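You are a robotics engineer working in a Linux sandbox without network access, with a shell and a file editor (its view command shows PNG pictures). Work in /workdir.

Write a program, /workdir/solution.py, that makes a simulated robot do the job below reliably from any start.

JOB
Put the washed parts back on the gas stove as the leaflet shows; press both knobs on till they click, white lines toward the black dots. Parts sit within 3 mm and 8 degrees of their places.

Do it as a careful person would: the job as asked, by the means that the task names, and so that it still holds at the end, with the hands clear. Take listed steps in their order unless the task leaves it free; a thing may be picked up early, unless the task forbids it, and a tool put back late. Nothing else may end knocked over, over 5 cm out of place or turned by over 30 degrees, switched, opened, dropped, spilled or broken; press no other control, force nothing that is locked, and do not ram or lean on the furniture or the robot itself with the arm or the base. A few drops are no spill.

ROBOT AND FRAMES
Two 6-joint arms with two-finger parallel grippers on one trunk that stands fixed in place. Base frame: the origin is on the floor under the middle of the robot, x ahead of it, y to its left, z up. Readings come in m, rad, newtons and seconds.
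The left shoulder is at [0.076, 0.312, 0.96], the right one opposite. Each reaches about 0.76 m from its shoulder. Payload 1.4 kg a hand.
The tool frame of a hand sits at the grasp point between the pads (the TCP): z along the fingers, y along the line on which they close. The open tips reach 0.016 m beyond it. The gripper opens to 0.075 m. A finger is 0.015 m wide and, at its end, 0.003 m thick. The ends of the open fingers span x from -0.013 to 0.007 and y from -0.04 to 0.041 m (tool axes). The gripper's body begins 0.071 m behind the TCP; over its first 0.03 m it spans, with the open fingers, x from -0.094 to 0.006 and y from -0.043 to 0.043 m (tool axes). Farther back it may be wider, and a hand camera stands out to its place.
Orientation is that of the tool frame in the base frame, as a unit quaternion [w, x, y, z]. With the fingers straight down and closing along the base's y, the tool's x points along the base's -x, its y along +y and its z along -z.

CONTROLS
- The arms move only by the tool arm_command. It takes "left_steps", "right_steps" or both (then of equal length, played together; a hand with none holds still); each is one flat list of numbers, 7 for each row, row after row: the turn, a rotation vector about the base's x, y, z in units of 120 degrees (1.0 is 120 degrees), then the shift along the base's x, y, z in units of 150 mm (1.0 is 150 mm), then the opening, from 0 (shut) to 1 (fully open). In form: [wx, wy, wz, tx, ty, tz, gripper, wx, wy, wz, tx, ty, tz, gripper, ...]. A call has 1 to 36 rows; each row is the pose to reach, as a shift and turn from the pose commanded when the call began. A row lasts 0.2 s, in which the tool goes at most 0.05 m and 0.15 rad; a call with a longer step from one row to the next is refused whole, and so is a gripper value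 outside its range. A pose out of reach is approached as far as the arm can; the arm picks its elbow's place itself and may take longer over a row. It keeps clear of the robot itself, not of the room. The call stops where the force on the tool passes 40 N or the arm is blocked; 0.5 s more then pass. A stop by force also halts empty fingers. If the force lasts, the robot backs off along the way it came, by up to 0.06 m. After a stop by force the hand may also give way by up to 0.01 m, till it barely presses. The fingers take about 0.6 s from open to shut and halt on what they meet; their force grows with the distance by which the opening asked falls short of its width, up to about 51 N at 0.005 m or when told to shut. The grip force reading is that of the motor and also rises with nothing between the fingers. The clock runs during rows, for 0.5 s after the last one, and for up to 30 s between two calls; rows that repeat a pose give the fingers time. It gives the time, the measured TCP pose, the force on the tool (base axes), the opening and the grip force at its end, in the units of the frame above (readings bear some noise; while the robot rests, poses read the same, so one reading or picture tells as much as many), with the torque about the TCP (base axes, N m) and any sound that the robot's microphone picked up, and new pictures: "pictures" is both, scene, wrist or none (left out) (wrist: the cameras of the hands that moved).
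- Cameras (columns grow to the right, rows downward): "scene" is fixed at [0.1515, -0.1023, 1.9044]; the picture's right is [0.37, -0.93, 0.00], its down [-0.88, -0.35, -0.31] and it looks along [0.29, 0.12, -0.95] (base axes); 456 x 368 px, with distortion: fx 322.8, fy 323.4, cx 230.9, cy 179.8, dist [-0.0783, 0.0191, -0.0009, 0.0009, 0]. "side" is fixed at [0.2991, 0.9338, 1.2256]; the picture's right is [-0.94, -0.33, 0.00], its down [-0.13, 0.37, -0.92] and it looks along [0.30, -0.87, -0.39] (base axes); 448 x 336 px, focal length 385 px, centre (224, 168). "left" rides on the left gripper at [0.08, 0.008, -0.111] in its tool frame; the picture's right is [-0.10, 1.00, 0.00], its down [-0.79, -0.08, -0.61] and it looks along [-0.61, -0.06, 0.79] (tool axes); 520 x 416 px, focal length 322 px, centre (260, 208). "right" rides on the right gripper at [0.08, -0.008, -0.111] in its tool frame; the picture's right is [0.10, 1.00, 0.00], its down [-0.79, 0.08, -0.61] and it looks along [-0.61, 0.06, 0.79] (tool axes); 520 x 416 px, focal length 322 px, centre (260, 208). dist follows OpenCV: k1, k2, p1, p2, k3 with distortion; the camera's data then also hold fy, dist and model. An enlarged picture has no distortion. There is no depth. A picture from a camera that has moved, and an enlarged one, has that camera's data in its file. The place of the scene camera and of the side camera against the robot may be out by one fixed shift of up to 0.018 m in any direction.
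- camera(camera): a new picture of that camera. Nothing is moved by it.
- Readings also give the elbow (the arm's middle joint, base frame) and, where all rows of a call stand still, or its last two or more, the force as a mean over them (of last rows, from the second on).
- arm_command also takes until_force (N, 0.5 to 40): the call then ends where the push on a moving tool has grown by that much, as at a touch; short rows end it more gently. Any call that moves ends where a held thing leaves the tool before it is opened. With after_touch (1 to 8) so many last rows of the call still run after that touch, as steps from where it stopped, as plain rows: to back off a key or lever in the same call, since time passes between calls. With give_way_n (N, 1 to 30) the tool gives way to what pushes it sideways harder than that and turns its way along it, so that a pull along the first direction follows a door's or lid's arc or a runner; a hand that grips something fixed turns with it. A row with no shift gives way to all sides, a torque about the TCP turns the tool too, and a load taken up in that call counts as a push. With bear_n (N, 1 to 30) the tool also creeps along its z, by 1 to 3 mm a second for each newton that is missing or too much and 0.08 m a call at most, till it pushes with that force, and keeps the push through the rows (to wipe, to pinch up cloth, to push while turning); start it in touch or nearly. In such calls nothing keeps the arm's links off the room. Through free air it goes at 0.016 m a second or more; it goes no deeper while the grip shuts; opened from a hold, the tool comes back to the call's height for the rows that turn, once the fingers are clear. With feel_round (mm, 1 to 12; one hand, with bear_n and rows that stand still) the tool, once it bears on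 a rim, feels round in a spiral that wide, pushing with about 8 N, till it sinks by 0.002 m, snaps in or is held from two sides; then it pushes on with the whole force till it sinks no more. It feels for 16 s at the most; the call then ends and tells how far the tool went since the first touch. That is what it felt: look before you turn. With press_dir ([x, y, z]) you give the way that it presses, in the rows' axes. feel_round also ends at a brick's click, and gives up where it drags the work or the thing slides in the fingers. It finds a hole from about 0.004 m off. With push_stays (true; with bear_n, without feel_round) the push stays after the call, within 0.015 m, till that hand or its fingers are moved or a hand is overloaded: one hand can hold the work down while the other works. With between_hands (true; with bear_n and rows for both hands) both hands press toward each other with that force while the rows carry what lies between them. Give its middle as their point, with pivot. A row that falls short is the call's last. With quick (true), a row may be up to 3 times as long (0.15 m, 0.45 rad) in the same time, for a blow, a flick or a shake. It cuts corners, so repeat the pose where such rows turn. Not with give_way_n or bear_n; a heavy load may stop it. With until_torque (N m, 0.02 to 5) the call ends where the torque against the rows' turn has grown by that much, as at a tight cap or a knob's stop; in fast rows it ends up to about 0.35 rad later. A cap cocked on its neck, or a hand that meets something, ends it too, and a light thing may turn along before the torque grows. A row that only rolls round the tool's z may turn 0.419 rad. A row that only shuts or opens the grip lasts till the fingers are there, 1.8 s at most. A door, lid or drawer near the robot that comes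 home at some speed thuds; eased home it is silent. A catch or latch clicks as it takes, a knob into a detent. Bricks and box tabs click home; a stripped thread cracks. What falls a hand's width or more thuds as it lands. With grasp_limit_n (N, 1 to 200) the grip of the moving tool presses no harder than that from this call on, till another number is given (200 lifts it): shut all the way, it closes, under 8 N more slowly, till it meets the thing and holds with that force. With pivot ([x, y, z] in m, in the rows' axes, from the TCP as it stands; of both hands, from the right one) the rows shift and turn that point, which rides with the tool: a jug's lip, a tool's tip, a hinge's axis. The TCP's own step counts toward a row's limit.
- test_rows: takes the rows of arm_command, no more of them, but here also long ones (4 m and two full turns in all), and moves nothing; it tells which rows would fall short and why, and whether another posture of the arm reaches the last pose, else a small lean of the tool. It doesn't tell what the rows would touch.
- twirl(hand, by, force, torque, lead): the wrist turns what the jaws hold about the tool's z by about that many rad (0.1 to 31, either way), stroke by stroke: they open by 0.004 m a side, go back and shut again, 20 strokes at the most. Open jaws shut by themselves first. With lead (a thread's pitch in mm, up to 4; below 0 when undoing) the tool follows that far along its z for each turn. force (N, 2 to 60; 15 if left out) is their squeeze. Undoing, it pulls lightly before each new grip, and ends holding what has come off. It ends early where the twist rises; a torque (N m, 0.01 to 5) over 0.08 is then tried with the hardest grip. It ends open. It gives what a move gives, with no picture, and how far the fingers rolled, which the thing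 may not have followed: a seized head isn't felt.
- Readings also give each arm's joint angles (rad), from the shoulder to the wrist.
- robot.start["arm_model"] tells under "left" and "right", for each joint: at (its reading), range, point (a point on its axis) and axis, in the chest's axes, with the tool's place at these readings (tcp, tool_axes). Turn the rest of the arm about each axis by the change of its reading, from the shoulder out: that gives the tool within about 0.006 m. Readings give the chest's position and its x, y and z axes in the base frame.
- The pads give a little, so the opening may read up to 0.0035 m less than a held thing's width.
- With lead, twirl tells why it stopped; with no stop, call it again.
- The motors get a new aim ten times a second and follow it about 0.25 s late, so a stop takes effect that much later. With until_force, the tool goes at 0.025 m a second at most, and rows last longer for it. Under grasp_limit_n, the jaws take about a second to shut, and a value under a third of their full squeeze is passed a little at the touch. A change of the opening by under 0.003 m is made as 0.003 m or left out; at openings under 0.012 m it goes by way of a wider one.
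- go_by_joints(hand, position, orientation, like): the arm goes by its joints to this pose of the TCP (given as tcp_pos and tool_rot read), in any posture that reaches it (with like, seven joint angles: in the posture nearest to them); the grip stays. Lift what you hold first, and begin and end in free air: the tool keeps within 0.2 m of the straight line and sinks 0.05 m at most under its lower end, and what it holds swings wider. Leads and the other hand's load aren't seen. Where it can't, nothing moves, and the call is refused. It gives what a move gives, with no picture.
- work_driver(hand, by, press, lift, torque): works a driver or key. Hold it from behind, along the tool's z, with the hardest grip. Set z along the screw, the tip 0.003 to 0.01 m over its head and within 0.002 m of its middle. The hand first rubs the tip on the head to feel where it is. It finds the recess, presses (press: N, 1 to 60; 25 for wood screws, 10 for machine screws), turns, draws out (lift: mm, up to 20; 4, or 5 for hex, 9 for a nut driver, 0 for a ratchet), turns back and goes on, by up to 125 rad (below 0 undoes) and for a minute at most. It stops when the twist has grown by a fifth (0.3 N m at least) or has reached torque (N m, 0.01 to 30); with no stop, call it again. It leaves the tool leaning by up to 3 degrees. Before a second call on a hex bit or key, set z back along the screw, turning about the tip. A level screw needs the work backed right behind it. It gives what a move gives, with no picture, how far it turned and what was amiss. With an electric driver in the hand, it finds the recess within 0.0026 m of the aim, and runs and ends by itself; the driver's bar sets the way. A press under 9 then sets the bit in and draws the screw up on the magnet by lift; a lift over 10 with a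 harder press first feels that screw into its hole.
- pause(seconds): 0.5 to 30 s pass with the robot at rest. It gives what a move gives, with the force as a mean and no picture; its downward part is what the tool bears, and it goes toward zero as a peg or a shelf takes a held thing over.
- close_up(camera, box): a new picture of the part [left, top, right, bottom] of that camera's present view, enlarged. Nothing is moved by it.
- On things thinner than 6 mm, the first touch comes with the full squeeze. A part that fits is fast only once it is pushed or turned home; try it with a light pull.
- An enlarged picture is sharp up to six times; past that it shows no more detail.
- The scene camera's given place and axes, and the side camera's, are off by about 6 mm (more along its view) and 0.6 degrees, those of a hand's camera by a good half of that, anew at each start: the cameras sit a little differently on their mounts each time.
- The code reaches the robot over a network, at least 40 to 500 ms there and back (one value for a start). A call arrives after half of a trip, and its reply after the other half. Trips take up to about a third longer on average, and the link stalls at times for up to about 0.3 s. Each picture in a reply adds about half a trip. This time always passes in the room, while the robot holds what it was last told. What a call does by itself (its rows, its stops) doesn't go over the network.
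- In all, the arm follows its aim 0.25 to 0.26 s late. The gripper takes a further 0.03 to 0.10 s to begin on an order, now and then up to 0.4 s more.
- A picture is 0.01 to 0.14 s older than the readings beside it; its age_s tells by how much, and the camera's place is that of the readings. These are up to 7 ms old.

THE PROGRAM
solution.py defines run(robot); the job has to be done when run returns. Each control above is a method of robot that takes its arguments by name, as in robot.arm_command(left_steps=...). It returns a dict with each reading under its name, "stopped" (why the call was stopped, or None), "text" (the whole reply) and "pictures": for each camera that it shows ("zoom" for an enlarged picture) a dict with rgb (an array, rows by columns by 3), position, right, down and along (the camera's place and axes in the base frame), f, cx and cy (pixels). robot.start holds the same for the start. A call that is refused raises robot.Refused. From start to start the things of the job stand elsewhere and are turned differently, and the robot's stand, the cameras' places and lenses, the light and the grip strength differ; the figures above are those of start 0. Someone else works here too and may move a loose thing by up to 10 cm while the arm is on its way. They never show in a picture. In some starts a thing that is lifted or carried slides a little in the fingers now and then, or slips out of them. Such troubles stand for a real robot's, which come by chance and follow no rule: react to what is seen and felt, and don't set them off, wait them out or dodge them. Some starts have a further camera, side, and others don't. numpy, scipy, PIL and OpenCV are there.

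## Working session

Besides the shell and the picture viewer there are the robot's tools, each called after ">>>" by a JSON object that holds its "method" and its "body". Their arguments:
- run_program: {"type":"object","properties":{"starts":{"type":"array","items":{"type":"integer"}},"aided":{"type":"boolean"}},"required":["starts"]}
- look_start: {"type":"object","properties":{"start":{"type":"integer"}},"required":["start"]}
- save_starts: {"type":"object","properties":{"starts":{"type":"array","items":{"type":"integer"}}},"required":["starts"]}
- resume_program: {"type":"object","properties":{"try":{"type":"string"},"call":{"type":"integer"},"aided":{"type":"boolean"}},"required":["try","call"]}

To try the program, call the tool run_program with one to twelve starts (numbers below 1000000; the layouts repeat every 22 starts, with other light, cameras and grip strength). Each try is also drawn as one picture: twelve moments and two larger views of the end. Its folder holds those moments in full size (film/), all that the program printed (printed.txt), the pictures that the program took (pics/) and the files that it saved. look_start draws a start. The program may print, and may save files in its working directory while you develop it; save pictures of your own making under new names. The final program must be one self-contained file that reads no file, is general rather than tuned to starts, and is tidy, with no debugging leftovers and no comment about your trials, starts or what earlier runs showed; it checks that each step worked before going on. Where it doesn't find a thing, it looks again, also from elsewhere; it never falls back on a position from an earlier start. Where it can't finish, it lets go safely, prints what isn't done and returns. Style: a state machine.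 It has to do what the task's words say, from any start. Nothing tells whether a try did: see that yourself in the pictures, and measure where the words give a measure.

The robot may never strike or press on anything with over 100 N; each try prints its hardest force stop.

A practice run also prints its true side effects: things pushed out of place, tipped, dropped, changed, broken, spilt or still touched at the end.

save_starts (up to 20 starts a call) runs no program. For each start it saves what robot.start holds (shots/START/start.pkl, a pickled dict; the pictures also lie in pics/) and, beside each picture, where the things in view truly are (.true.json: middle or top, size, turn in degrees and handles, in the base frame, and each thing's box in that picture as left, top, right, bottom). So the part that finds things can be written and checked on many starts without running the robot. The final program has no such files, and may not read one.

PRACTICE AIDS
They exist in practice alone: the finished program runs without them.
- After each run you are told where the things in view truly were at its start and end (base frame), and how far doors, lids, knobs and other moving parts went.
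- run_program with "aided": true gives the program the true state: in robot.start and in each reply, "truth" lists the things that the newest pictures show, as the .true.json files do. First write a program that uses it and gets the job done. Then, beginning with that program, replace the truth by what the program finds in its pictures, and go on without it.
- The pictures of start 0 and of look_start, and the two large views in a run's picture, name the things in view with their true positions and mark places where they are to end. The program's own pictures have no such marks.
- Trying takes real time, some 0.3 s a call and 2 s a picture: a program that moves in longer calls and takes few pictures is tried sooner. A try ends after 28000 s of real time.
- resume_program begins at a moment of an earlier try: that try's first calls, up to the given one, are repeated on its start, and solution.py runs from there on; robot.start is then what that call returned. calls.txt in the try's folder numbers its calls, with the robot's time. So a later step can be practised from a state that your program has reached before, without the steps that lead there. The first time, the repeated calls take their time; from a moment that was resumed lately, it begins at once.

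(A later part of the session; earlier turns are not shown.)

```bash
cd /workdir && cat src/g_find.py src/h_plan.py
```

```text
# ---------------------------------------------------------------- finding things

WORK_AREA = (0.33, 0.87), (-0.74, 0.62)
SURVEY_SCALE = 900          # pixels per metre on the table


def survey_boxes(picture):
    """Overlapping parts of the scene camera's view that together cover the work area."""
    view = View(picture)
    spots = lattice(*WORK_AREA, (TABLE_HEIGHT,), 0.03)
    local = (spots - view.eye) @ view.camera[:3, :3]
    pixels = cv2.projectPoints(local, np.zeros(3), np.zeros(3),
                               np.array([[view.focal, 0, view.centre[0]], [0, view.focal, view.centre[1]], [0, 0, 1]]),
                               np.array(picture.get("dist", np.zeros(5)), float))[0][:, 0]
    half = view.size / 2 * view.scale(spots.mean(0)) / SURVEY_SCALE
    middles = lattice(*zip(half, view.size - half), (0,), 6)[:, :2]
    covers = np.all(abs(middles[:, None] - pixels) < 0.9 * half, 2)
    left, worth, boxes = covers.any(0), 1 / np.maximum(covers.sum(0), 1), []
    while left.any():
        best = np.argmax(covers[:, left] @ worth[left] ** 2)
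        left &= ~covers[best]
        boxes.append(np.r_[middles[best] - half, middles[best] + half].tolist())
    return boxes


def mosaic(pictures):
    """Enlarged pictures of one camera, joined into one that looks straight down."""
    tiles = [View(picture) for picture in pictures]
    eye, (xs, ys) = tiles[0].eye, WORK_AREA
    size = np.array([np.ptp(ys) + 0.04, np.ptp(xs) + 0.04]) * SURVEY_SCALE
    whole = View(dict(position=eye, right=(0, -1, 0), down=(-1, 0, 0), along=(0, 0, -1), f=SURVEY_SCALE * (eye[2] - TABLE_HEIGHT),
                      cx=(ys[1] + 0.02 - eye[1]) * SURVEY_SCALE, cy=(xs[1] + 0.02 - eye[0]) * SURVEY_SCALE,
                      rgb=np.zeros((int(size[1]), int(size[0]), 3), np.float32)))
    grid = np.dstack(np.meshgrid(*map(np.arange, whole.size)))
    rays = np.dstack([(grid - whole.centre) / whole.focal, np.ones(grid.shape[:2])]) @ whole.camera[:3, :3].T
    total, weights = np.zeros_like(whole.rgb), np.full(grid.shape[:2], 1e-6, np.float32)
    for tile in tiles:
        pixels = tile.project(eye + rays).astype(np.float32)
        weight = np.clip(np.minimum(pixels, tile.size - 1 - pixels).min(2), 0, 60) ** 2
        logs = np.log(cv2.remap(tile.rgb, pixels, None, cv2.INTER_CUBIC) + np.float32(25))
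        shared = (weight > 4) & (weights > 4)
        if shared.sum() > 500:
            logs += np.median(total[shared] / weights[shared, None] - logs[shared])
        total += logs * weight[..., None]
        weights += weight
    whole.rgb = np.where(weights[..., None] > 0.01, np.exp(total / weights[..., None]) - 25, 100).astype(np.float32)
    return whole


def at_height(T, view, z):
    """A pose slid along the camera's ray to a height."""
    ray = T[:3, 3] - view.eye
    return shifted(T, ray * (z - T[2, 3]) / ray[2])


def matches(shape, guesses, view, reach, cell):
    """Each guess slid across the picture to where it fits best: (score, pose) pairs, the best first."""
    found = [(score, shifted(T, view.camera[:3, :2] @ shift / view.scale(T[:3, 3])))
             for T in guesses for score, shift in best_shifts(shape, T, view, reach, cell)]
    return sorted(found, key=lambda pair: -pair[0])


def find_stove(view):
    guesses = [pose((0.6, 0, TABLE_HEIGHT + STOVE_HEIGHT + dz), about_z(yaw * DEG))
               for yaw in range(-24, 25, 3) for dz in (-0.02, 0.02)]
    starts = [T for _, T in matches(STOVE, guesses, view, 0.35, 4 * MM)[:4]]
    return best_fit(STOVE, starts, [view], spread(20, 30, 0.01, 3), 8 * MM)


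def refind_stove(stove, views, doubt):
    """Fit the stove in pictures from a camera whose pose is in doubt by this covariance."""
    sigma, error = spread(20, 20, 4, 4), np.sqrt(np.trace(doubt[:3, :3]))
    fit = refine(STOVE, stove, views, sigma, window=np.clip(2 * error, 2.5 * MM, 8 * MM), rounds=12)
    if fit.score > 0.6 or (fit.score > 0.45 and error < 3 * MM):
        return fit
    steps = np.random.default_rng(0).multivariate_normal(np.zeros(6), doubt + np.diag(spread(2, 2, 0.5, 0.5) ** 2), 80)
    found = [(score, swung(T, views[0], shift)) for T in (nudged(stove, step) for step in steps)
             for score, shift in best_shifts(STOVE, T, views[0], np.clip(2 * error, 0.01, 0.05), 3 * MM)]
    starts = [refine(STOVE, T, views, sigma, window=10 * MM).pose for _, T in sorted(found, key=lambda pair: -pair[0])[:6]]
    return best_fit(STOVE, starts + [fit.pose], views, sigma, 5 * MM)


def find_boards(view, stove):
    """The best fitting board on each side of the stove."""
    boards = []
    for side in (1, -1):
        middle = apply(stove, (-0.04, 0.335 * side, BOARD_HEIGHT - STOVE_HEIGHT))
        guesses = [pose(middle, about_z(yaw_of(stove) + yaw * DEG)) for yaw in range(-30, 31, 2)]
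        starts = [T for _, T in matches(BOARD_EDGES, guesses, view, 0.12, 3 * MM)[:5]]
        boards.append(best_fit(BOARD_EDGES, starts, [view], spread(10, 1, 0.01, 3), 6 * MM))
    return boards


def stances(kind, spot, tilts):
    """The ways in which a part may rest on a spot of the ground, tipped to any side by the tilts."""
    tips = [turn(tilt * DEG * np.array([np.cos(a), np.sin(a), 0])) for tilt in tilts
            for a in np.linspace(0, 2 * np.pi, int(1 + 22 * np.sin(tilt * DEG)), endpoint=False)]
    turns = [R @ about_z(yaw * DEG) for R in tips for yaw in (range(0, 180, 20) if kind is KNOB else (0,))]
    return [pose(spot - np.r_[(R @ kind.middle)[:2], (kind.core.sparse_cloud @ R.T)[:, 2].min()], R) for R in turns]


def white_line_ahead(view, T):
    """Above zero where the knob's fin is brighter at its front end than at its back."""
    ahead, behind = (np.median(view.colours(apply(T, lattice(xs, (-1, 1), (24,)) * MM))) for xs in ((4, 15), (-15, -4)))
    return ahead - behind


def slots_high(kind, view, T):
    """Above zero where the dark slots in a crown's wall lie nearer to its top than to its bottom."""
    eye = apply(inverse(T), view.eye)
    angles = np.arctan2(eye[1], eye[0]) + np.linspace(-0.8, 0.8, 160)
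    stripes = []
    for z in (12.3 * MM, 3.7 * MM):
        shades = view.colours(apply(T, np.c_[kind.radius * np.cos(angles), kind.radius * np.sin(angles), z + 0 * angles]))[:, :1]
        stripes.append(np.mean(abs(shades - cv2.blur(shades, (1, 31)))))
    return np.log(stripes[0] / stripes[1])


def colour_fits(kind, view, T):
    """Whether the picture shows brass if, and only if, the part is a crown."""
    a = np.arange(24) * np.pi / 12
    radius = 0.8 * kind.core.cloud[:, 0].max()
    red, _, blue = np.median(view.colours(apply(T, np.c_[radius * np.cos(a), radius * np.sin(a), 5 * MM + 0 * a])), 0)
    glare = blue > 5.3
    return red - blue > 0.6 or glare if kind in CROWNS else red - blue < 0.6


def right_way_up(kind, fit, view, sigma):
    """A fit of a disc, turned over if it looks more like that."""
    over = refine(kind.shape, fit.pose @ pose(UP * (16 if kind in CROWNS else 6.5) * MM, turn([np.pi, 0, 0])), [view], sigma, window=1.5 * MM)
    upper, lower = sorted((fit, over), key=lambda f: tilt_of(f.pose))
    return lower if (slots_high(kind, view, upper.pose) < -0.3 if kind in CROWNS else lower.merit > upper.merit + 5) else upper


def with_yaw(kind, fit, view, sigma):
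    """From a fit of a part's core, the fit of the whole part at its best yaw."""
    if not kind.period:
        return fit
    yaws = (0, 180) if kind is KNOB else range(0, 360, 6)
    guesses = [fit.pose @ pose(rotation=about_z(yaw * DEG)) for yaw in yaws]
    if kind is KNOB:
        fits = [refine(kind.shape, T, [view], sigma, window=1.5 * MM) for T in guesses]
        return max(fits, key=lambda f: f.merit + 30 * white_line_ahead(view, f.pose))
    guesses.sort(key=lambda T: -refine(kind.shape, T, [view], sigma, rounds=1, window=2.5 * MM).merit)
    return best_fit(kind.shape, guesses[:4], [view], sigma, 2.5 * MM)


def recognise(kind, view, guesses, reach, sigma, effort=8):
    """The best fit of a small part near the guesses, marked down if its colour is wrong."""
    starts = [T for _, T in matches(kind.core, guesses, view, reach, 1.5 * MM)[:effort]]
    fit = best_fit(kind.core, starts, [view], sigma, 3 * MM)
    fit = with_yaw(kind, polish(kind.core, fit, [view], sigma, np.minimum(spread(3, 5, 7, 5), 1.2 * sigma), 3 * effort), view, sigma)
    return fit if colour_fits(kind, view, fit.pose) else Fit(fit.pose, fit.score / 2, fit.merit / 3)


def track(kind, view, guess, sigma):
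    """Fit a part whose pose is known within sigma."""
    starts = [guess] + [swung(guess, view, shift) for _, shift in best_shifts(kind.shape, guess, view, 3 * sigma[0], MM, 2)]
    fit = best_fit(kind.shape, starts, [view], sigma, 2.5 * MM, guess)
    return polish(kind.shape, fit, [view], sigma, 0.7 * sigma, 10, guess)


def peaks(scores, least, gap):
    """The pixels of a map's peaks, the highest first."""
    while True:
        _, score, _, at = cv2.minMaxLoc(scores)
        if score < least:
            return
        cv2.circle(scores, at, gap, 0.0, -1)
        yield np.array(at, float)


def round_spots(view, level):
    """Pixels at which a picture that looks straight down shows something like a circle."""
    directions = view.field(2)
    scores = np.zeros(directions.shape[:2], np.float32)
    for radius in np.arange(11, 35, 1.5) * MM * view.scale(np.array([*view.eye[:2], level])) / 2:
        v, u = np.mgrid[-20:21, -20:21]
        ring, angle = np.exp(-2 * (np.hypot(u, v) - radius) ** 2), 2 * np.arctan2(v, u)
        match = sum(cv2.filter2D(directions[..., k], -1, ring * wave(angle) / ring.sum()) for k, wave in enumerate((np.cos, np.sin)))
        scores = np.maximum(scores, match)
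    return [2 * pixel for pixel in peaks(scores, 0.15, 7)]


def changed_spots(view, before, explained):
    """Pixels at which a picture differs most from an earlier one, other than round the explained points."""
    change = cv2.GaussianBlur(np.log(view.rgb + 25) - np.log(before.rgb + 25), (0, 0), 1.5)
    change = abs(change - np.median(change, (0, 1))).max(2)
    for pixel in view.project(explained):
        cv2.circle(change, tuple(np.rint(pixel).astype(int).tolist()), 7, 0.0, -1)
    return list(peaks(cv2.GaussianBlur(change, (0, 0), 8), 0.15, 35))


def find_supports(view, spots, reach):
    """Fits of a pan support round the spots, in a picture that looks straight down."""
    fits = []
    for spot in spots:
        guesses = [pose(spot, about_z(yaw * DEG)) for yaw in range(0, 90, 3)]
        fits += [(SUPPORT, fit_support(T, [view], 6 * MM)) for _, T in matches(SUPPORT.shape, guesses, view, reach, 3 * MM)[:3]]
    return fits


def grounded(kind, T, view, ground):
    """A pose slid along the camera's ray until the part rests on the ground."""
    return at_height(T, view, T[2, 3] - ground.drop(apply(T, kind.shape.sparse_cloud)))


def find_small_parts(view, kinds, spots):
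    """Fits of each kind at each spot, as (kind, fit) pairs. A spot that is well explained is done with."""
    found = []
    for spot in spots:
        if not any(fit.merit > 110 and flat_distance(fit.pose[:3, 3], spot) < kind.radius for kind, fit in found):
            found += [(kind, recognise(kind, view, stances(kind, spot, (0, 30) if kind is KNOB else (0, 25, 50)),
                                       10 * MM, spread(5, 2, 6, 10), 2)) for kind in kinds]
    return found


def claim_one_thing(kind, T, other, other_pose):
    """Whether two parts at these poses would be the same thing in a picture from above."""
    return (kind is SUPPORT) == (other is SUPPORT) and flat_distance(T[:3, 3], other_pose[:3, 3]) < (0.1 if kind is SUPPORT else 0.033)


def share_out(found, wanted):
    """The best fits that claim no thing twice, for a list of wanted kinds."""
    chosen, wanted = [], list(wanted)
    for kind, fit in sorted(found, key=lambda pair: -pair[1].merit):
        taken = any(claim_one_thing(kind, fit.pose, other, its.pose) for other, its in chosen)
        if kind in wanted and not taken and fit.merit > 35 and fit.score > 0.4:
            wanted.remove(kind)
            chosen.append((kind, fit))
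    return chosen


def fit_support(guess, views, reach):
    """Fit a pan support, whose thin bars can hold a fit one edge off, from many starts."""
    sigma = spread(8, 5, 4, 4)
    tips = [np.array([0, 0, 0, x, y, z]) * DEG for x, y, z in itertools.product((-4, 0, 4), (-4, 0, 4), (-2, 0, 2))]
    starts = [T for _, T in matches(SUPPORT.shape, [nudged(guess, tip) for tip in tips], views[0], reach, 2 * MM)[:5]]
    fit = best_fit(SUPPORT.shape, starts, views, sigma, 4 * MM, guess)
    return polish(SUPPORT.shape, fit, views, sigma, spread(3, 3, 2, 1.5), 12, guess)


# ---------------------------------------------------------------- what is where

@dataclass(eq=False)
class Part:
    kind: Kind
    burner: int                 # 1 for the left one, -1 for the right one
    pose: np.ndarray = None     # None while it is in the hand or not found
    seated: bool = False
    clicked: bool = False
    tries: int = 0
    lost_at: list = field(default_factory=list)         # where it left the hand
    not_found_at: list = field(default_factory=list)    # where a hand went for it in vain

    @property
    def name(self):
        return f"{self.kind.name} of the {'left' if self.burner > 0 else 'right'} burner"

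    @property
    def middle(self):
        return apply(self.pose, self.kind.middle)

    def ruled_out(self, spot):
        return sum(flat_distance(spot, tried) < 0.025 for tried in self.not_found_at) >= 2


class Table:
    """The stove, the boards and the parts, as far as they have been seen."""
    REST = np.array([-0.115, 0, 0])     # free space on the stove's top, where a part can change hands or grips

    def __init__(self, stove, boards):
        self.stove, self.boards = stove, boards
        self.level = stove[2, 3] - STOVE_HEIGHT
        self.parts = [Part(kind, burner) for step in LEAFLET for kind, burner in zip(step, (1, -1))]
        self.first_view = self.first_cloud = None

    def seat(self, part):
        return self.stove @ pose(np.add(part.kind.seat, (0, part.burner * BURNER_Y * MM, 0)))

    def rest(self, part):
        return self.stove @ pose(self.REST - UP * part.kind.shape.cloud[:, 2].min())

    def in_place(self, part):
        miss = difference(part.pose, self.seat(part))
        askew = abs(wrap(yaw_of(part.pose) - yaw_of(self.stove), part.kind.period)) if part.kind.period else 0
        if part.kind is KNOB:
            return part.clicked and length(miss[:3]) < 8 * MM
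        level = tilt_of(part.pose) < (1.8 if part.kind is SUPPORT else 4) * DEG
        return level and length(miss[:2]) < 4.5 * MM and miss[2] < 1.8 * MM and askew < 7 * DEG

    def beneath(self, part):
        """The parts that this one is stacked on."""
        stacked = part.kind in CROWNS + CAPS
        return [other for other in self.parts if stacked and other.seated and other.burner == part.burner]

    def ground(self):
        """The wide level faces on which a part may lie."""
        terrain = Terrain(self.level)
        terrain.add_slab(apply(self.stove, np.array(PLATE) * MM))
        for board in self.boards:
            terrain.add_slab(apply(board, np.array(BOARD) * MM))
        return terrain

    def terrain(self, *without):
        terrain = self.ground()
        terrain.add_cloud(apply(self.stove, STOVE.cloud))
        for board in self.boards:
            terrain.add_slab(apply(board, np.array(SOCKET) * MM))
        for part in self.parts:
            if part.pose is not None and part not in without:
                terrain.add_cloud(apply(part.pose, part.kind.shape.cloud))
        return terrain

    def cloud(self, parts):
        return np.vstack([np.zeros((0, 3))] + [apply(part.pose, part.kind.shape.sparse_cloud) for part in parts if part.pose is not None])

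    def unclaimed(self, spots):
        known = [part.middle for part in self.parts if part.pose is not None and part.kind is not SUPPORT]
        return [spot for spot in spots if all(flat_distance(spot, middle) > 0.03 for middle in known)]

    def locate(self, view):
        """Find all parts that are not seated in a picture from above; else give each its likeliest spot."""
        ground = self.ground()
        seated = [part for part in self.parts if part.seated]
        loose = [part for part in self.parts if not part.seated]

        def on_ground(pixel):
            floor = ground.under(view.on_level(pixel, self.level + 0.03))[2]
            return view.on_level(pixel, floor + 0.018) - 0.018 * UP

        def beside_stove(spot):
            x, y, _ = apply(inverse(self.stove), spot)
            return -0.27 < x < 0.24 and abs(y) < 0.57 and (abs(y) > 0.2 or x < -0.15)

        def credible(kind, fit):
            mistaken = any(claim_one_thing(kind, fit.pose, part.kind, part.pose) for part in seated if kind not in CROWNS + CAPS
                           or part.kind in CAPS or (part.kind in CROWNS and kind in CROWNS))
            return not mistaken and not any(part.ruled_out(apply(fit.pose, kind.middle)) for part in loose if part.kind is kind)

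        changes = []
        if self.first_view:
            explained = np.vstack([self.first_cloud, self.cloud(seated)])
            changes = [on_ground(pixel) for pixel in changed_spots(view, self.first_view, explained)[:6]]
        leads = changes + [ground.under(part.middle) for part in loose if part.pose is not None]
        leads += [spot for part in loose for spot in part.lost_at]
        rounds = [on_ground(pixel) for pixel in round_spots(view, self.level + 0.026)]
        rounds = [spot for spot in rounds if beside_stove(spot) or any(flat_distance(spot, lead) < 0.05 for lead in leads)][:30]
        kinds = [part.kind for part in loose]
        found = find_small_parts(view, list(dict.fromkeys(kind for kind in kinds if kind is not SUPPORT)), rounds + leads)
        if SUPPORT in kinds:
            sides = [apply(self.stove, (0, 0.4 * side, BOARD_HEIGHT / 2 - STOVE_HEIGHT)) for side in (1, -1)]
            found += find_supports(view, sides, 0.2) + find_supports(view, [self.stove[:3, 3]] if seated else [], 0.22)
        for part in loose:
            part.pose = None
        chosen = share_out([pair for pair in found if credible(*pair)], kinds)
        for kind, fit in sorted(chosen, key=lambda pair: -pair[1].pose[1, 3]):
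            free = [part for part in loose if part.kind is kind and part.pose is None]
            alone = sum(other is kind for other, _ in chosen) < len(free) == 2
            part = free[int(alone and fit.pose[1, 3] < self.stove[1, 3])]
            part.pose = grounded(kind, fit.pose, view, ground)
            print(f"  found {part.name} s{fit.score:.2f} m{fit.merit:.0f} t{tilt_of(fit.pose)/DEG:.0f}", (difference(part.pose, self.stove)[:3] / MM).round())  #D
        if self.first_view is None:
            self.first_view, self.first_cloud = view, self.cloud(loose)
        for part in (part for part in loose if part.pose is None):
            spots = self.unclaimed(changes[:2]) + part.lost_at + self.unclaimed(leads + rounds)
            part.pose = next((stances(part.kind, spot, (0,))[0] for spot in spots if not part.ruled_out(spot)), None)
            print(f"  guessed {part.name}", None if part.pose is None else (difference(part.pose, self.stove)[:3] / MM).round())  #D


# ---------------------------------------------------------------- how to move a part

LEANS, HEADINGS = np.arange(-40, 71, 5), np.arange(0, 360, 10)
YAWS = np.array([pose(rotation=about_z(heading * DEG)) for heading in HEADINGS])
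WRIST_TURNS = np.array([pose(rotation=wrist_rotation(0, *np.array(angles) * DEG))
                        for angles in itertools.product(range(-60, 81, 10), range(-60, 61, 15), range(-105, 106, 15))])
CHANGE_OF_HAND, CHANGE_OF_GRIP, TIPPING = 1.0, 2.5, 9.0     # costs of detours, in the units of an arm's strain


def backed(tools, distance):
    return tools @ pose((0, 0, -distance))


def tool_costs(arm, tools, opening, terrain, rise):
    """How awkward it is to open or shut the hand at each pose, with the way there and away."""
    costs = arm.strain(tools) + 0.3 * (arm.strain(shifted(tools, rise * UP)) + arm.strain(backed(tools, 0.04)))
    fine = np.isfinite(costs)
    if fine.any():
        room = np.min([terrain.clearance(apply(backed(tools[fine], back), hand_cloud(round(opening))))
                       for back in (0, 0.012, 0.03)], 0)
        costs[fine] += np.where(room < -1.5 * MM, np.inf, 2 * np.maximum(1 - room / (6 * MM), 0) ** 2)
    return costs


@lru_cache(None)
def holds(grip, twist=(0, 0)):
    """Tool poses in a part's frame by lean and heading, and what each costs in itself."""
    tools = np.array([YAWS @ grip.tool(0, lean, twist) for lean in LEANS])
    costs = np.where(np.isin(HEADINGS, grip.headings), grip.cost, np.inf) + ((LEANS[:, None] - 15) / 40) ** 2
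    return tools, costs + (twist != (0, 0)) * (0.7 + (length(twist) / 15) ** 2 / 2)


@dataclass
class Grasp:
    arm: Arm
    grip: Grip
    opening: float
    tool: np.ndarray            # where the open hand goes, in the part's frame
    shut: np.ndarray            # where it is in that frame once the part has followed the jaws
    cost: float


class Route:
    """Plans how a part gets to its seat: straight there, or by way of the rest on the stove's top."""

    def __init__(self, table, arms, part):
        self.table, self.arms, self.part, kind = table, arms, part, part.kind
        self.origin = table.ground().under(part.middle)
        self.rise = kind.entry + 0.012
        self.around = table.terrain(part)
        self.places = {"seat": table.seat(part), "rest": table.rest(part)}
        self.terrains = {"seat": table.terrain(part, *table.beneath(part)), "rest": self.around}
        self.costs = {(name, arm, grip): self.hold_costs(arm, grip, (0, 0), self.places[name], self.terrains[name])
                      for name in self.places for arm in arms for grip in kind.grips}
        alike = HEADINGS % round(kind.period / DEG) == 0 if kind.period else HEADINGS >= 0
        self.remaining = {"seat": np.where(alike, 0, np.inf), "rest": np.full(len(HEADINGS), np.inf)}
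        for _ in range(0 if kind is SUPPORT else 2):
            ways = [(self.costs["rest", arm, grip], self.onward(arm, grip) + holds(grip)[1]) for arm in arms for grip in kind.grips]
            self.remaining["rest"] = CHANGE_OF_GRIP + np.min([[(np.roll(there, -k, -1) + on).min() for k in range(len(HEADINGS))]
                                                              for there, on in ways], 0)

    def hold_costs(self, arm, grip, twist, place, terrain):
        tools, own = holds(grip, twist)
        costs, allowed = own.copy(), np.isfinite(own)
        costs[allowed] = tool_costs(arm, place @ tools[allowed], self.opening(grip, twist), terrain, self.rise)
        return costs

    def opening(self, grip, twist):
        return min(75, grip.opening + 0.5 * length(twist))

    def onward(self, arm, grip):
        """For each hold, the cost of the best way on from there."""
        tools = holds(grip)[0]
        tipping = TIPPING + np.arccos(-tools[..., 2, 2]) / (10 * DEG)
        return np.min([tipping] + [np.roll(self.costs[name, arm, grip], -k, -1) + cost for name, costs in self.remaining.items()
                                   for k, cost in enumerate(costs)], 0)

    def best_grasp(self, present):
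        """The best way to take the part where it lies now; None if it is out of reach."""
        best = None
        for arm, grip in itertools.product(self.arms, self.part.kind.grips):
            onward = self.onward(arm, grip) + CHANGE_OF_HAND * (present not in (arm, None))
            for twist in ((0, 0), *grip.twists):
                tools, own = holds(grip, twist)
                if best is None or (own + onward).min() < best.cost:
                    total = self.hold_costs(arm, grip, twist, self.part.pose, self.around) + own + onward
                    at = np.unravel_index(np.argmin(total), total.shape)
                    if total[at] < (best.cost if best else np.inf):
                        best = Grasp(arm, grip, self.opening(grip, twist), tools[at], holds(grip)[0][at], total[at])
        return best

    def cost_at(self, name, grasp, tools):
        return tool_costs(grasp.arm, tools, grasp.grip.opening, self.terrains[name], self.rise)

    def best_place(self, grasp, hold, names):
        """Where to put the part, now that it is held so: the place's name and the part's pose there."""
        options = []
        for name in names:
            costs = self.remaining[name] + self.cost_at(name, grasp, self.places[name] @ YAWS @ hold)
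            options.append((costs.min(), name, self.places[name] @ YAWS[np.argmin(costs)]))
        cost, name, place = min(options, key=lambda option: option[0])
        return (name, place) if np.isfinite(cost) else ("rest", self.most_upright(grasp, hold))

    def most_upright(self, grasp, hold):
        """A pose in which the part can be let go so that it tips as upright as this hold allows."""
        kind, options = self.part.kind, []
        for spot in [self.origin] + [apply(self.table.stove, Table.REST)] * (kind is not SUPPORT):
            azimuth = np.arctan2(*(spot - grasp.arm.base)[1::-1])
            places = pose(rotation=about_z(azimuth)) @ WRIST_TURNS @ inverse(hold)
            lowest = apply(places, kind.shape.sparse_cloud)[..., 2].min(1)
            places = shifted(places, spot - np.c_[apply(places, kind.middle[None])[:, 0, :2], lowest])
            costs = self.cost_at("rest", grasp, places @ hold) + (np.arccos(np.clip(places[:, 2, 2], -1, 1)) / (15 * DEG)) ** 2
            options.append((costs.min(), places[np.argmin(costs)]))
        cost, place = min(options, key=lambda option: option[0])
        return place if np.isfinite(cost) else None
```

```bash
cd /workdir && cat src/i_task.py
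```

```text
# ---------------------------------------------------------------- the job

def ball(centre, radius):
    return centre + radius * np.vstack([np.eye(3), -np.eye(3)])


class Job:
    """A state machine: each state is a method that does one step, checks it and returns the next state.

    wake -> survey -> calibrate -> choose -> look -> approach -> take -> carry -> align -> insert -> confirm
    (-> press) -> release -> check -> choose ... -> inspect -> finish. A stopped move leads to recover.
    """
    MOST_TRIES, MOST_MISHAPS = 10, 20
    STOVE_VIEWS = ((-0.12, 0.12, 0.11, -25, 18), (-0.12, 0.02, 0.08, -60, 22), (-0.09, 0.07, 0.09, 0, 32),
                   (-0.14, 0.06, 0.15, -20, 15), (-0.1, 0.1, 0.13, -40, 28))     # over the stove: x, y, z, heading, lean
    AIMS = np.array([(0, 0, 0), (-1.3, 0, 0), (1.3, 0, 0), (0, 1.3, 0), (0, -1.3, 0), (-2.6, 0, 0), (2.6, 0, 0)]) * MM

    def __init__(self, robot):
        self.robot = robot
        self.arms = [Arm(robot, name) for name in ("left", "right")]
        self.boxes = survey_boxes(robot.start["pictures"]["scene"])
        self.parked, self.calibrated = set(), set()
        self.table = self.part = self.arm = self.route = self.grasp = None
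        self.hold = self.place = self.place_name = None
        self.clearest = 0.0     # the best score with which the part at hand has been seen from close by
        self.mishaps = self.fresh_starts = self.inspections = self.misses = self.glances = 0

    def run(self):
        state = self.wake
        while state:
            state = self.step(state)

    def step(self, state):
        try:
            return state()
        except Mishap as mishap:
            print(f"Trouble with the {mishap.arm.name} arm: {mishap}")
            self.arm = mishap.arm
            self.mishaps += 1
            return self.recover if self.mishaps < self.MOST_MISHAPS + 4 else self.report

    # -- helpers

    def terrain(self):
        return self.table.terrain() if self.table else Terrain(TABLE_HEIGHT + 0.1)

    def park(self, *arms):
        for arm in arms:
            if arm not in self.parked:
                arm.travel(facing((0.1, 0.52 * arm.sign, 1.0), 70 * DEG * arm.sign, 0), self.terrain(), opening=75)
                self.parked.add(arm)

    def use(self, arm):
        self.park(*(other for other in self.arms if other is not arm))
        self.parked.discard(arm)
        self.arm = arm

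    def overview(self):
        self.park(*self.arms)
        return mosaic([self.robot.close_up(camera="scene", box=box)["pictures"]["zoom"] for box in self.boxes])

    def screens(self, *without):
        """The parts whose places are known, as things that hide what lies behind them."""
        return [(part.kind.shape, part.pose, 1.5 * MM) for part in self.table.parts
                if part.pose is not None and part not in without]

    def close_up(self, T, margin):
        """An enlarged view of the part at hand, expected at this pose."""
        kind = self.part.kind
        view = View(self.arm.close_up(ball(apply(T, kind.middle), kind.radius + margin)))
        return self.arm.aim([view], self.screens(self.part))[0]

    def sight_stove(self, close_ups=(), screens=()):
        """Correct the arm's idea of its pose by the stove in its pictures."""
        arm, stove = self.arm, self.table.stove
        views = [View(arm.picture()), *close_ups]
        fit = refind_stove(stove, arm.aim(views, [*self.screens(), *screens]), arm.doubt_at(stove[:3, 3]))
        if fit.score > 0.45:
            arm.learn(stove, fit.pose, fit.covariance + np.diag(spread(0.2, 0.2, 0.05, 0.05) ** 2))
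        arm.aim(views, self.screens(self.part))
        self.note("stove", fit, stove, views[0])  #D
        return fit.score > 0.45

    def holding(self):
        return self.arm.loaded and abs(self.arm.width + 1 - self.grasp.grip.width) < 3.5

    def held_pose(self):
        return self.arm.tool @ inverse(self.hold)

    def see_in_hand(self, *other_holds):
        """Measure how the part sits in the fingers, where it may have slid or swung."""
        arm, kind = self.arm, self.part.kind
        if not self.holding():
            raise Mishap(arm, f"the {self.part.name} is not gripped as it was")
        view = self.close_up(self.held_pose(), 0.014)
        fit = max((track(kind, view, arm.tool @ inverse(hold), spread(2, 2, 4, 4)) for hold in (self.hold, *other_holds)),
                  key=lambda fit: fit.merit)
        if fit.score < max(0.5, 0.85 * self.clearest):
            slid = [arm.tool @ pose((x, 0, z), turn([0, swing * DEG, 0])) @ inverse(self.hold) for swing in range(-48, 49, 8)
                    for x, z in itertools.product((-0.008, 0, 0.008), repeat=2)]
            others = [track(kind, view, T, spread(2, 2, 4, 4)) for _, T in matches(kind.shape, slid, view, 6 * MM, MM)[:3]]
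            fit = max([fit] + [other for other in others if other.merit > 1.1 * fit.merit], key=lambda fit: fit.merit)
        self.note("in hand", fit, self.held_pose(), view, kind)  #D
        if fit.score < 0.38:
            raise Mishap(arm, f"the {self.part.name} is not to be seen in the hand")
        self.hold, self.clearest = inverse(fit.pose) @ arm.tool, fit.score
        return view

    def entry(self):
        return self.part.kind.entry if self.place_name == "seat" else 0

    def goal(self, height=0.0):
        """The tool's pose with the part at this height over its place; each new attempt aims a little aside."""
        return shifted(self.place @ self.hold, about_z(yaw_of(self.arm.tool) + np.pi) @ self.AIMS[self.misses] + height * UP)

    def viewpoint(self):
        """A pose from which the hand's camera sees the part, from another side after each look in vain."""
        arm, part = self.arm, self.part
        azimuth = np.arctan2(*(part.middle - arm.base)[1::-1])
        nearest = 0.13 if part.kind is SUPPORT else 0.08
        options = np.array(list(itertools.product(range(-45, 46, 15), range(0, 56, 5), (0, 0.04, 0.1, 0.17))))
        tools = np.array([backed(facing(part.middle, azimuth + swing * DEG, lean * DEG), nearest + farther) for swing, lean, farther in options])
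        wanted = ((0, 30, -30)[len(part.not_found_at) % 3], 0, 0)
        return tools[np.argmin(tool_costs(arm, tools, 75, self.terrain(), 0) + np.sum(((options - wanted) / (35, 30, 0.03)) ** 2, 1))]

    def identify(self, view):
        """Fit the part near where it is thought to be, however it lies."""
        part, kind, sigma = self.part, self.part.kind, spread(8, 8, 6, 10)
        if kind is SUPPORT:
            guesses = [part.pose @ pose(rotation=about_z(yaw * DEG)) for yaw in (range(-45, 45, 5) if part.not_found_at or part.lost_at else (0,))]
            return fit_support(matches(kind.shape, guesses, view, 25 * MM, 3 * MM)[0][1] if len(guesses) > 1 else part.pose, [view], 15 * MM)
        spot = np.r_[part.middle[:2], apply(part.pose, kind.shape.sparse_cloud)[:, 2].min()]
        spots = [spot] + [spot + height * UP for height in (0.012, 0.024) if spot[2] > self.table.stove[2, 3] - 0.01]
        fit = recognise(kind, view, [part.pose] + [T for at in spots for T in stances(kind, at, range(0, 61, 15))], 25 * MM, sigma)
        if fit.score < 0.6 or part.lost_at:
            fallen = recognise(kind, view, stances(kind, spot, range(75, 181, 15)), 25 * MM, sigma)
            fit = fallen if fallen.merit > 1.1 * fit.merit else fit
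        return right_way_up(kind, fit, view, sigma) if kind in CROWNS + CAPS and fit.score > 0.45 else fit

    def not_there(self):
        self.part.not_found_at.append(self.part.middle)
        return self.survey

    def note(self, *what):  #D
        pass  #D
  #D
    # -- states: getting to know the table

    def wake(self):
        for arm in self.arms:
            arm.find_mount([self.robot.start["pictures"][arm.name]])
        return self.survey

    def survey(self):
        view = self.overview()
        if self.table is None:
            stove = find_stove(view)
            self.note("stove in scene", stove)  #D
            if stove.score < 0.3:
                return self.start_afresh
            self.table = Table(stove.pose, [fit.pose for fit in find_boards(view, stove.pose) if fit.score > 0.3])
        self.table.locate(view)
        return self.calibrate

    def calibrate(self):
        for arm in self.arms[::-1]:
            if arm in self.calibrated:
                continue
            self.use(arm)
            sightings = 0
            for x, y, z, heading, lean in self.STOVE_VIEWS:
                if sightings < 3:
                    tool = facing(apply(self.table.stove, (x, y * arm.sign, z)), heading * DEG * arm.sign, lean * DEG)
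                    arm.travel(tool, self.terrain(), pictures="wrist")
                    sightings += self.sight_stove()
            if sightings < 2:
                return self.start_afresh
            self.calibrated.add(arm)
        return self.choose

    def start_afresh(self):
        self.park(*self.arms)
        self.table, self.calibrated = None, set()
        for arm in self.arms:
            arm.calibration = Calibration(arm.base)
        self.fresh_starts += 1
        return self.survey if self.fresh_starts < 3 else self.finish

    # -- states: taking a part

    def choose(self):
        self.part = part = next((part for part in self.table.parts if not part.seated), None)
        if part is None:
            return self.inspect
        part.tries += 1
        if part.tries > self.MOST_TRIES or self.mishaps >= self.MOST_MISHAPS:
            return self.finish
        if part.pose is None:
            part.not_found_at.clear()
            return self.survey
        self.route = Route(self.table, self.arms, part)
        grasp = self.route.best_grasp(None if self.arm in self.parked else self.arm)
        self.use(grasp.arm if grasp else min(self.arms, key=lambda arm: flat_distance(arm.base, part.middle)))
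        return self.look

    def look(self):
        arm, part, kind = self.arm, self.part, self.part.kind
        on_stove = self.table.ground().under(part.middle)[2] > self.table.level + 0.04
        arm.travel(self.viewpoint(), self.terrain(), opening=75)
        view = self.close_up(part.pose, 0.03)
        if on_stove:
            self.sight_stove()
            arm.aim([view], self.screens(part))
        fit = self.identify(view)
        self.note("look", fit, part.pose, view, kind)  #D
        if fit.score < 0.48:
            return self.not_there()
        part.pose = fit.pose
        part.seated = self.table.in_place(part)
        if part.seated:
            return self.choose
        drop = self.table.ground().drop(apply(part.pose, kind.shape.cloud))
        self.note("drop %.1f" % (drop / MM))  #D
        if abs(drop) < 0.012 and not on_stove:
            before = arm.tool
            arm.learn(shifted(part.pose, -drop * UP), part.pose, np.diag(spread(100, 1.5, 30, 30) ** 2))
            part.pose = arm.tool @ inverse(before) @ part.pose
        self.grasp, self.clearest = self.route.best_grasp(arm), fit.score
        if self.grasp is None:
            return self.not_there()
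        return self.approach if self.grasp.arm is arm else self.choose

    def approach(self):
        arm, part = self.arm, self.part
        arm.travel(backed(part.pose @ self.grasp.tool, 0.033), self.terrain(), opening=self.grasp.opening)
        view = self.close_up(part.pose, 0.015)
        fit = track(part.kind, view, part.pose, spread(3, 3, 1.5, 2))
        self.note("approach", fit, part.pose, view, part.kind)  #D
        if fit.score < max(0.4, 0.65 * self.clearest):
            arm.move(backed(arm.tool, 0.03))
            return self.choose
        part.pose, self.clearest = fit.pose, fit.score
        return self.take

    def take(self):
        arm, part, grasp = self.arm, self.part, self.grasp
        tool = part.pose @ grasp.tool
        arm.move(backed(tool, 0.01), pace=0.015)
        arm.settle(backed(tool, 0.004), 2 * MM, 1)
        arm.settle(tool, 1.2 * MM, 3)
        arm.trace("take", tool)  #D
        self.hold = inverse(part.pose) @ arm.tool
        arm.grip(0)
        if not self.holding():
            arm.grip(grasp.opening)
            arm.move(backed(tool, 0.05))
            if arm.width < 3:
                part.not_found_at.append(part.middle)
            return self.choose
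        self.hold[:3, 3] -= self.hold[:3, 1] * (self.hold[:3, 1] @ (self.hold[:3, 3] - grasp.tool[:3, 3]))
        lifted = shifted(arm.tool, self.route.rise * UP)
        part.pose, part.clicked, part.lost_at, part.not_found_at = None, False, [], []
        arm.move(lifted, pace=0.01)
        arm.settle(lifted, 4 * MM, 2)
        arm.allow_for_sag()
        self.see_in_hand(*[grasp.shut] * (not np.allclose(grasp.shut, grasp.tool)))
        self.misses = 0
        return self.carry

    # -- states: putting it in its place

    def carry(self):
        arm, kind = self.arm, self.part.kind
        names = ("seat", "rest") if self.misses < len(self.AIMS) else ("rest",)
        self.place_name, self.place = self.route.best_place(self.grasp, self.hold, names)
        if self.place is None:
            return self.let_go
        self.misses *= self.place_name == "seat"
        self.glances = 0
        load = apply(inverse(self.hold), kind.shape.sparse_cloud)
        arm.travel(self.goal(self.entry() + 0.014), self.terrain(), load, pictures="wrist")
        return self.align

    def align(self):
        arm, kind = self.arm, self.part.kind
        self.sight_stove([self.see_in_hand()], [(kind.shape, self.held_pose(), 1.5 * MM)])
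        if not kind.period:
            self.place = self.place @ pose(rotation=about_z(yaw_of(inverse(self.place) @ self.held_pose())))
        self.glances += 1
        if self.glances == 1 and not np.isfinite(self.route.cost_at(self.place_name, self.grasp, self.goal()[None])[0]):
            name, place = self.route.best_place(self.grasp, self.hold, ("seat", "rest"))
            if place is None or name != self.place_name or length(difference(place, self.place)[3:]) > 15 * DEG:
                return self.carry
        miss = arm.miss(self.goal(self.entry() + 3.5 * MM))
        arm.trace("seen", self.goal())  #D
        if self.glances > 1 and (length(miss[:2]) < 1.1 * MM and length(miss[3:]) < 1.3 * DEG or self.glances > 3):
            return self.insert
        arm.sink(self.goal(self.entry() + 3.5 * MM), 7)
        return self.align if self.place_name == "seat" else self.insert

    def insert(self):
        arm, goal = self.arm, self.goal()
        arm.heard = ""
        free_lag, free_force, wiggled = arm.lag, arm.force[2], False
        aside = arm.miss(goal) * (1, 1, 0, 1, 1, 1)
        for _ in range(12):
            height = -arm.miss(goal)[2]
            blocked = arm.lag - free_lag > 5.5 * MM or arm.force[2] - free_force > 11
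            if height < 0.8 * MM or blocked and (wiggled or height < 3 * MM):
                break
            if blocked:
                arm.wiggle(np.clip(arm.miss(goal)[:3] * (1, 1, 0), -3 * MM, 3 * MM), 4.5 * MM)
                wiggled = True
            else:
                arm.nudge(aside - np.r_[min(height + 1.5 * MM, 5.5 * MM) * UP, 0, 0, 0], 3 * MM)
                aside = 0
            arm.trace("wiggle" if blocked else "down", goal)  #D
        return self.confirm if self.place_name == "seat" else self.release

    def confirm(self):
        kind = self.part.kind
        self.see_in_hand()
        miss = difference(self.held_pose(), self.place)
        gap = (apply(self.held_pose(), kind.shape.sparse_cloud) - apply(self.place, kind.shape.sparse_cloud))[:, 2].max()
        self.note("gap %.1f" % (gap / MM), Fit(self.held_pose()), self.place)  #D
        if gap > min(kind.entry - 2 * MM, 7.5 * MM) or kind is KNOB and abs(miss[5]) > 6 * DEG and not self.arm.heard:
            return self.retry
        return self.press if kind is KNOB else self.release

    def press(self):
        arm, part = self.arm, self.part
        for _ in range(12):
            part.clicked = "snap" in arm.heard or "click" in arm.heard
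            if part.clicked or arm.force[2] > 32:
                break
            arm.nudge(np.r_[-3 * MM * UP, 0, 0, 0], 3 * MM)
            arm.trace("press", self.goal())  #D
        return self.release if part.clicked else self.retry

    def retry(self):
        arm = self.arm
        arm.move(shifted(arm.tool, max(self.goal(self.entry() + 0.011)[2, 3] - arm.tool[2, 3], 0.004) * UP), pace=0.01, pictures="wrist")
        self.misses += 1
        self.glances = 0
        return self.align if self.misses < len(self.AIMS) else self.carry

    def release(self):
        arm, part = self.arm, self.part
        part.pose = self.held_pose()
        arm.nudge(0.7 * difference(arm.reading, arm.command))
        arm.grip(self.grasp.grip.opening)
        arm.move(backed(arm.tool, 0.045), pictures="wrist" if self.place_name == "seat" else "none")
        arm.allow_for_sag()
        if tilt_of(self.place) > 10 * DEG:
            part.lost_at = [self.table.ground().under(part.middle)]
        return self.check if self.place_name == "seat" else self.choose

    def check(self):
        part, kind = self.part, self.part.kind
        view = self.close_up(part.pose, 0.015)
        self.sight_stove([view])
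        fit = max((track(kind, view, guess, spread(2, 3, 3, 3)) for guess in (part.pose, self.place)), key=lambda fit: fit.merit)
        self.note("placed", fit, self.place, view, kind)  #D
        if fit.score > 0.4:
            part.pose = fit.pose
            part.seated = self.table.in_place(part)
        return self.choose

    # -- states: trouble, and the end

    def recover(self):
        """After a stopped move: get clear, then go on with the part in the hand or look for it."""
        arm, part = self.arm, self.part
        self.parked.discard(arm)
        if arm.opening > 0:
            arm.move(shifted(backed(arm.tool, 0.03), 0.01 * UP))
            return self.survey
        if part.clicked:
            return self.release
        if not arm.loaded or not self.holding() or self.misses >= len(self.AIMS) or self.mishaps >= self.MOST_MISHAPS:
            return self.let_go
        self.misses += 3
        arm.move(shifted(arm.tool, 0.02 * UP))
        self.see_in_hand()
        return self.carry

    def let_go(self):
        """Lower what the hand may still hold onto whatever lies under it, and open."""
        arm, part = self.arm, self.part
        held = self.held_pose()
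        part.pose, part.lost_at = None, [self.table.ground().under(apply(held, part.kind.middle))]
        if arm.loaded:
            points = np.vstack([apply(held, part.kind.shape.sparse_cloud), apply(arm.tool, hand_cloud(round(arm.width)))])
            lowered = shifted(arm.tool, -max(self.terrain().clearance_below(points) - 2 * MM, 0) * UP)
            try:
                arm.move(lowered, pace=0.005, until_force=20)
            except Mishap:
                pass
            arm.grip(self.grasp.opening)
        arm.move(shifted(backed(arm.tool, 0.03), 0.015 * UP))
        return self.survey

    def inspect(self):
        """Look the finished stove over from above; what is in doubt is looked at from close by."""
        self.inspections += 1
        view = self.overview()
        for part in self.table.parts:
            if part.kind not in BODIES + CROWNS:
                view.screens = self.screens(part)
                fit = track(part.kind, view, self.table.seat(part), spread(1.5, 0.5, 1, 3))
                self.note("inspect " + part.name, fit, self.table.seat(part))  #D
                part.seated = self.inspections > 1 or fit.score > 0.35 and flat_distance(fit.pose[:3, 3], self.table.seat(part)[:3, 3]) < 4.5 * MM
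        return self.finish if all(part.seated for part in self.table.parts) else self.choose

    def finish(self):
        self.park(*self.arms)
        return self.report

    def report(self):
        if self.table is None:
            print("Not done: the stove was not found.")
        for part in self.table.parts if self.table else ():
            if not part.seated:
                print(f"Not done: the {part.name} is not in its place.")


def run(robot):
    Job(robot).run()
```

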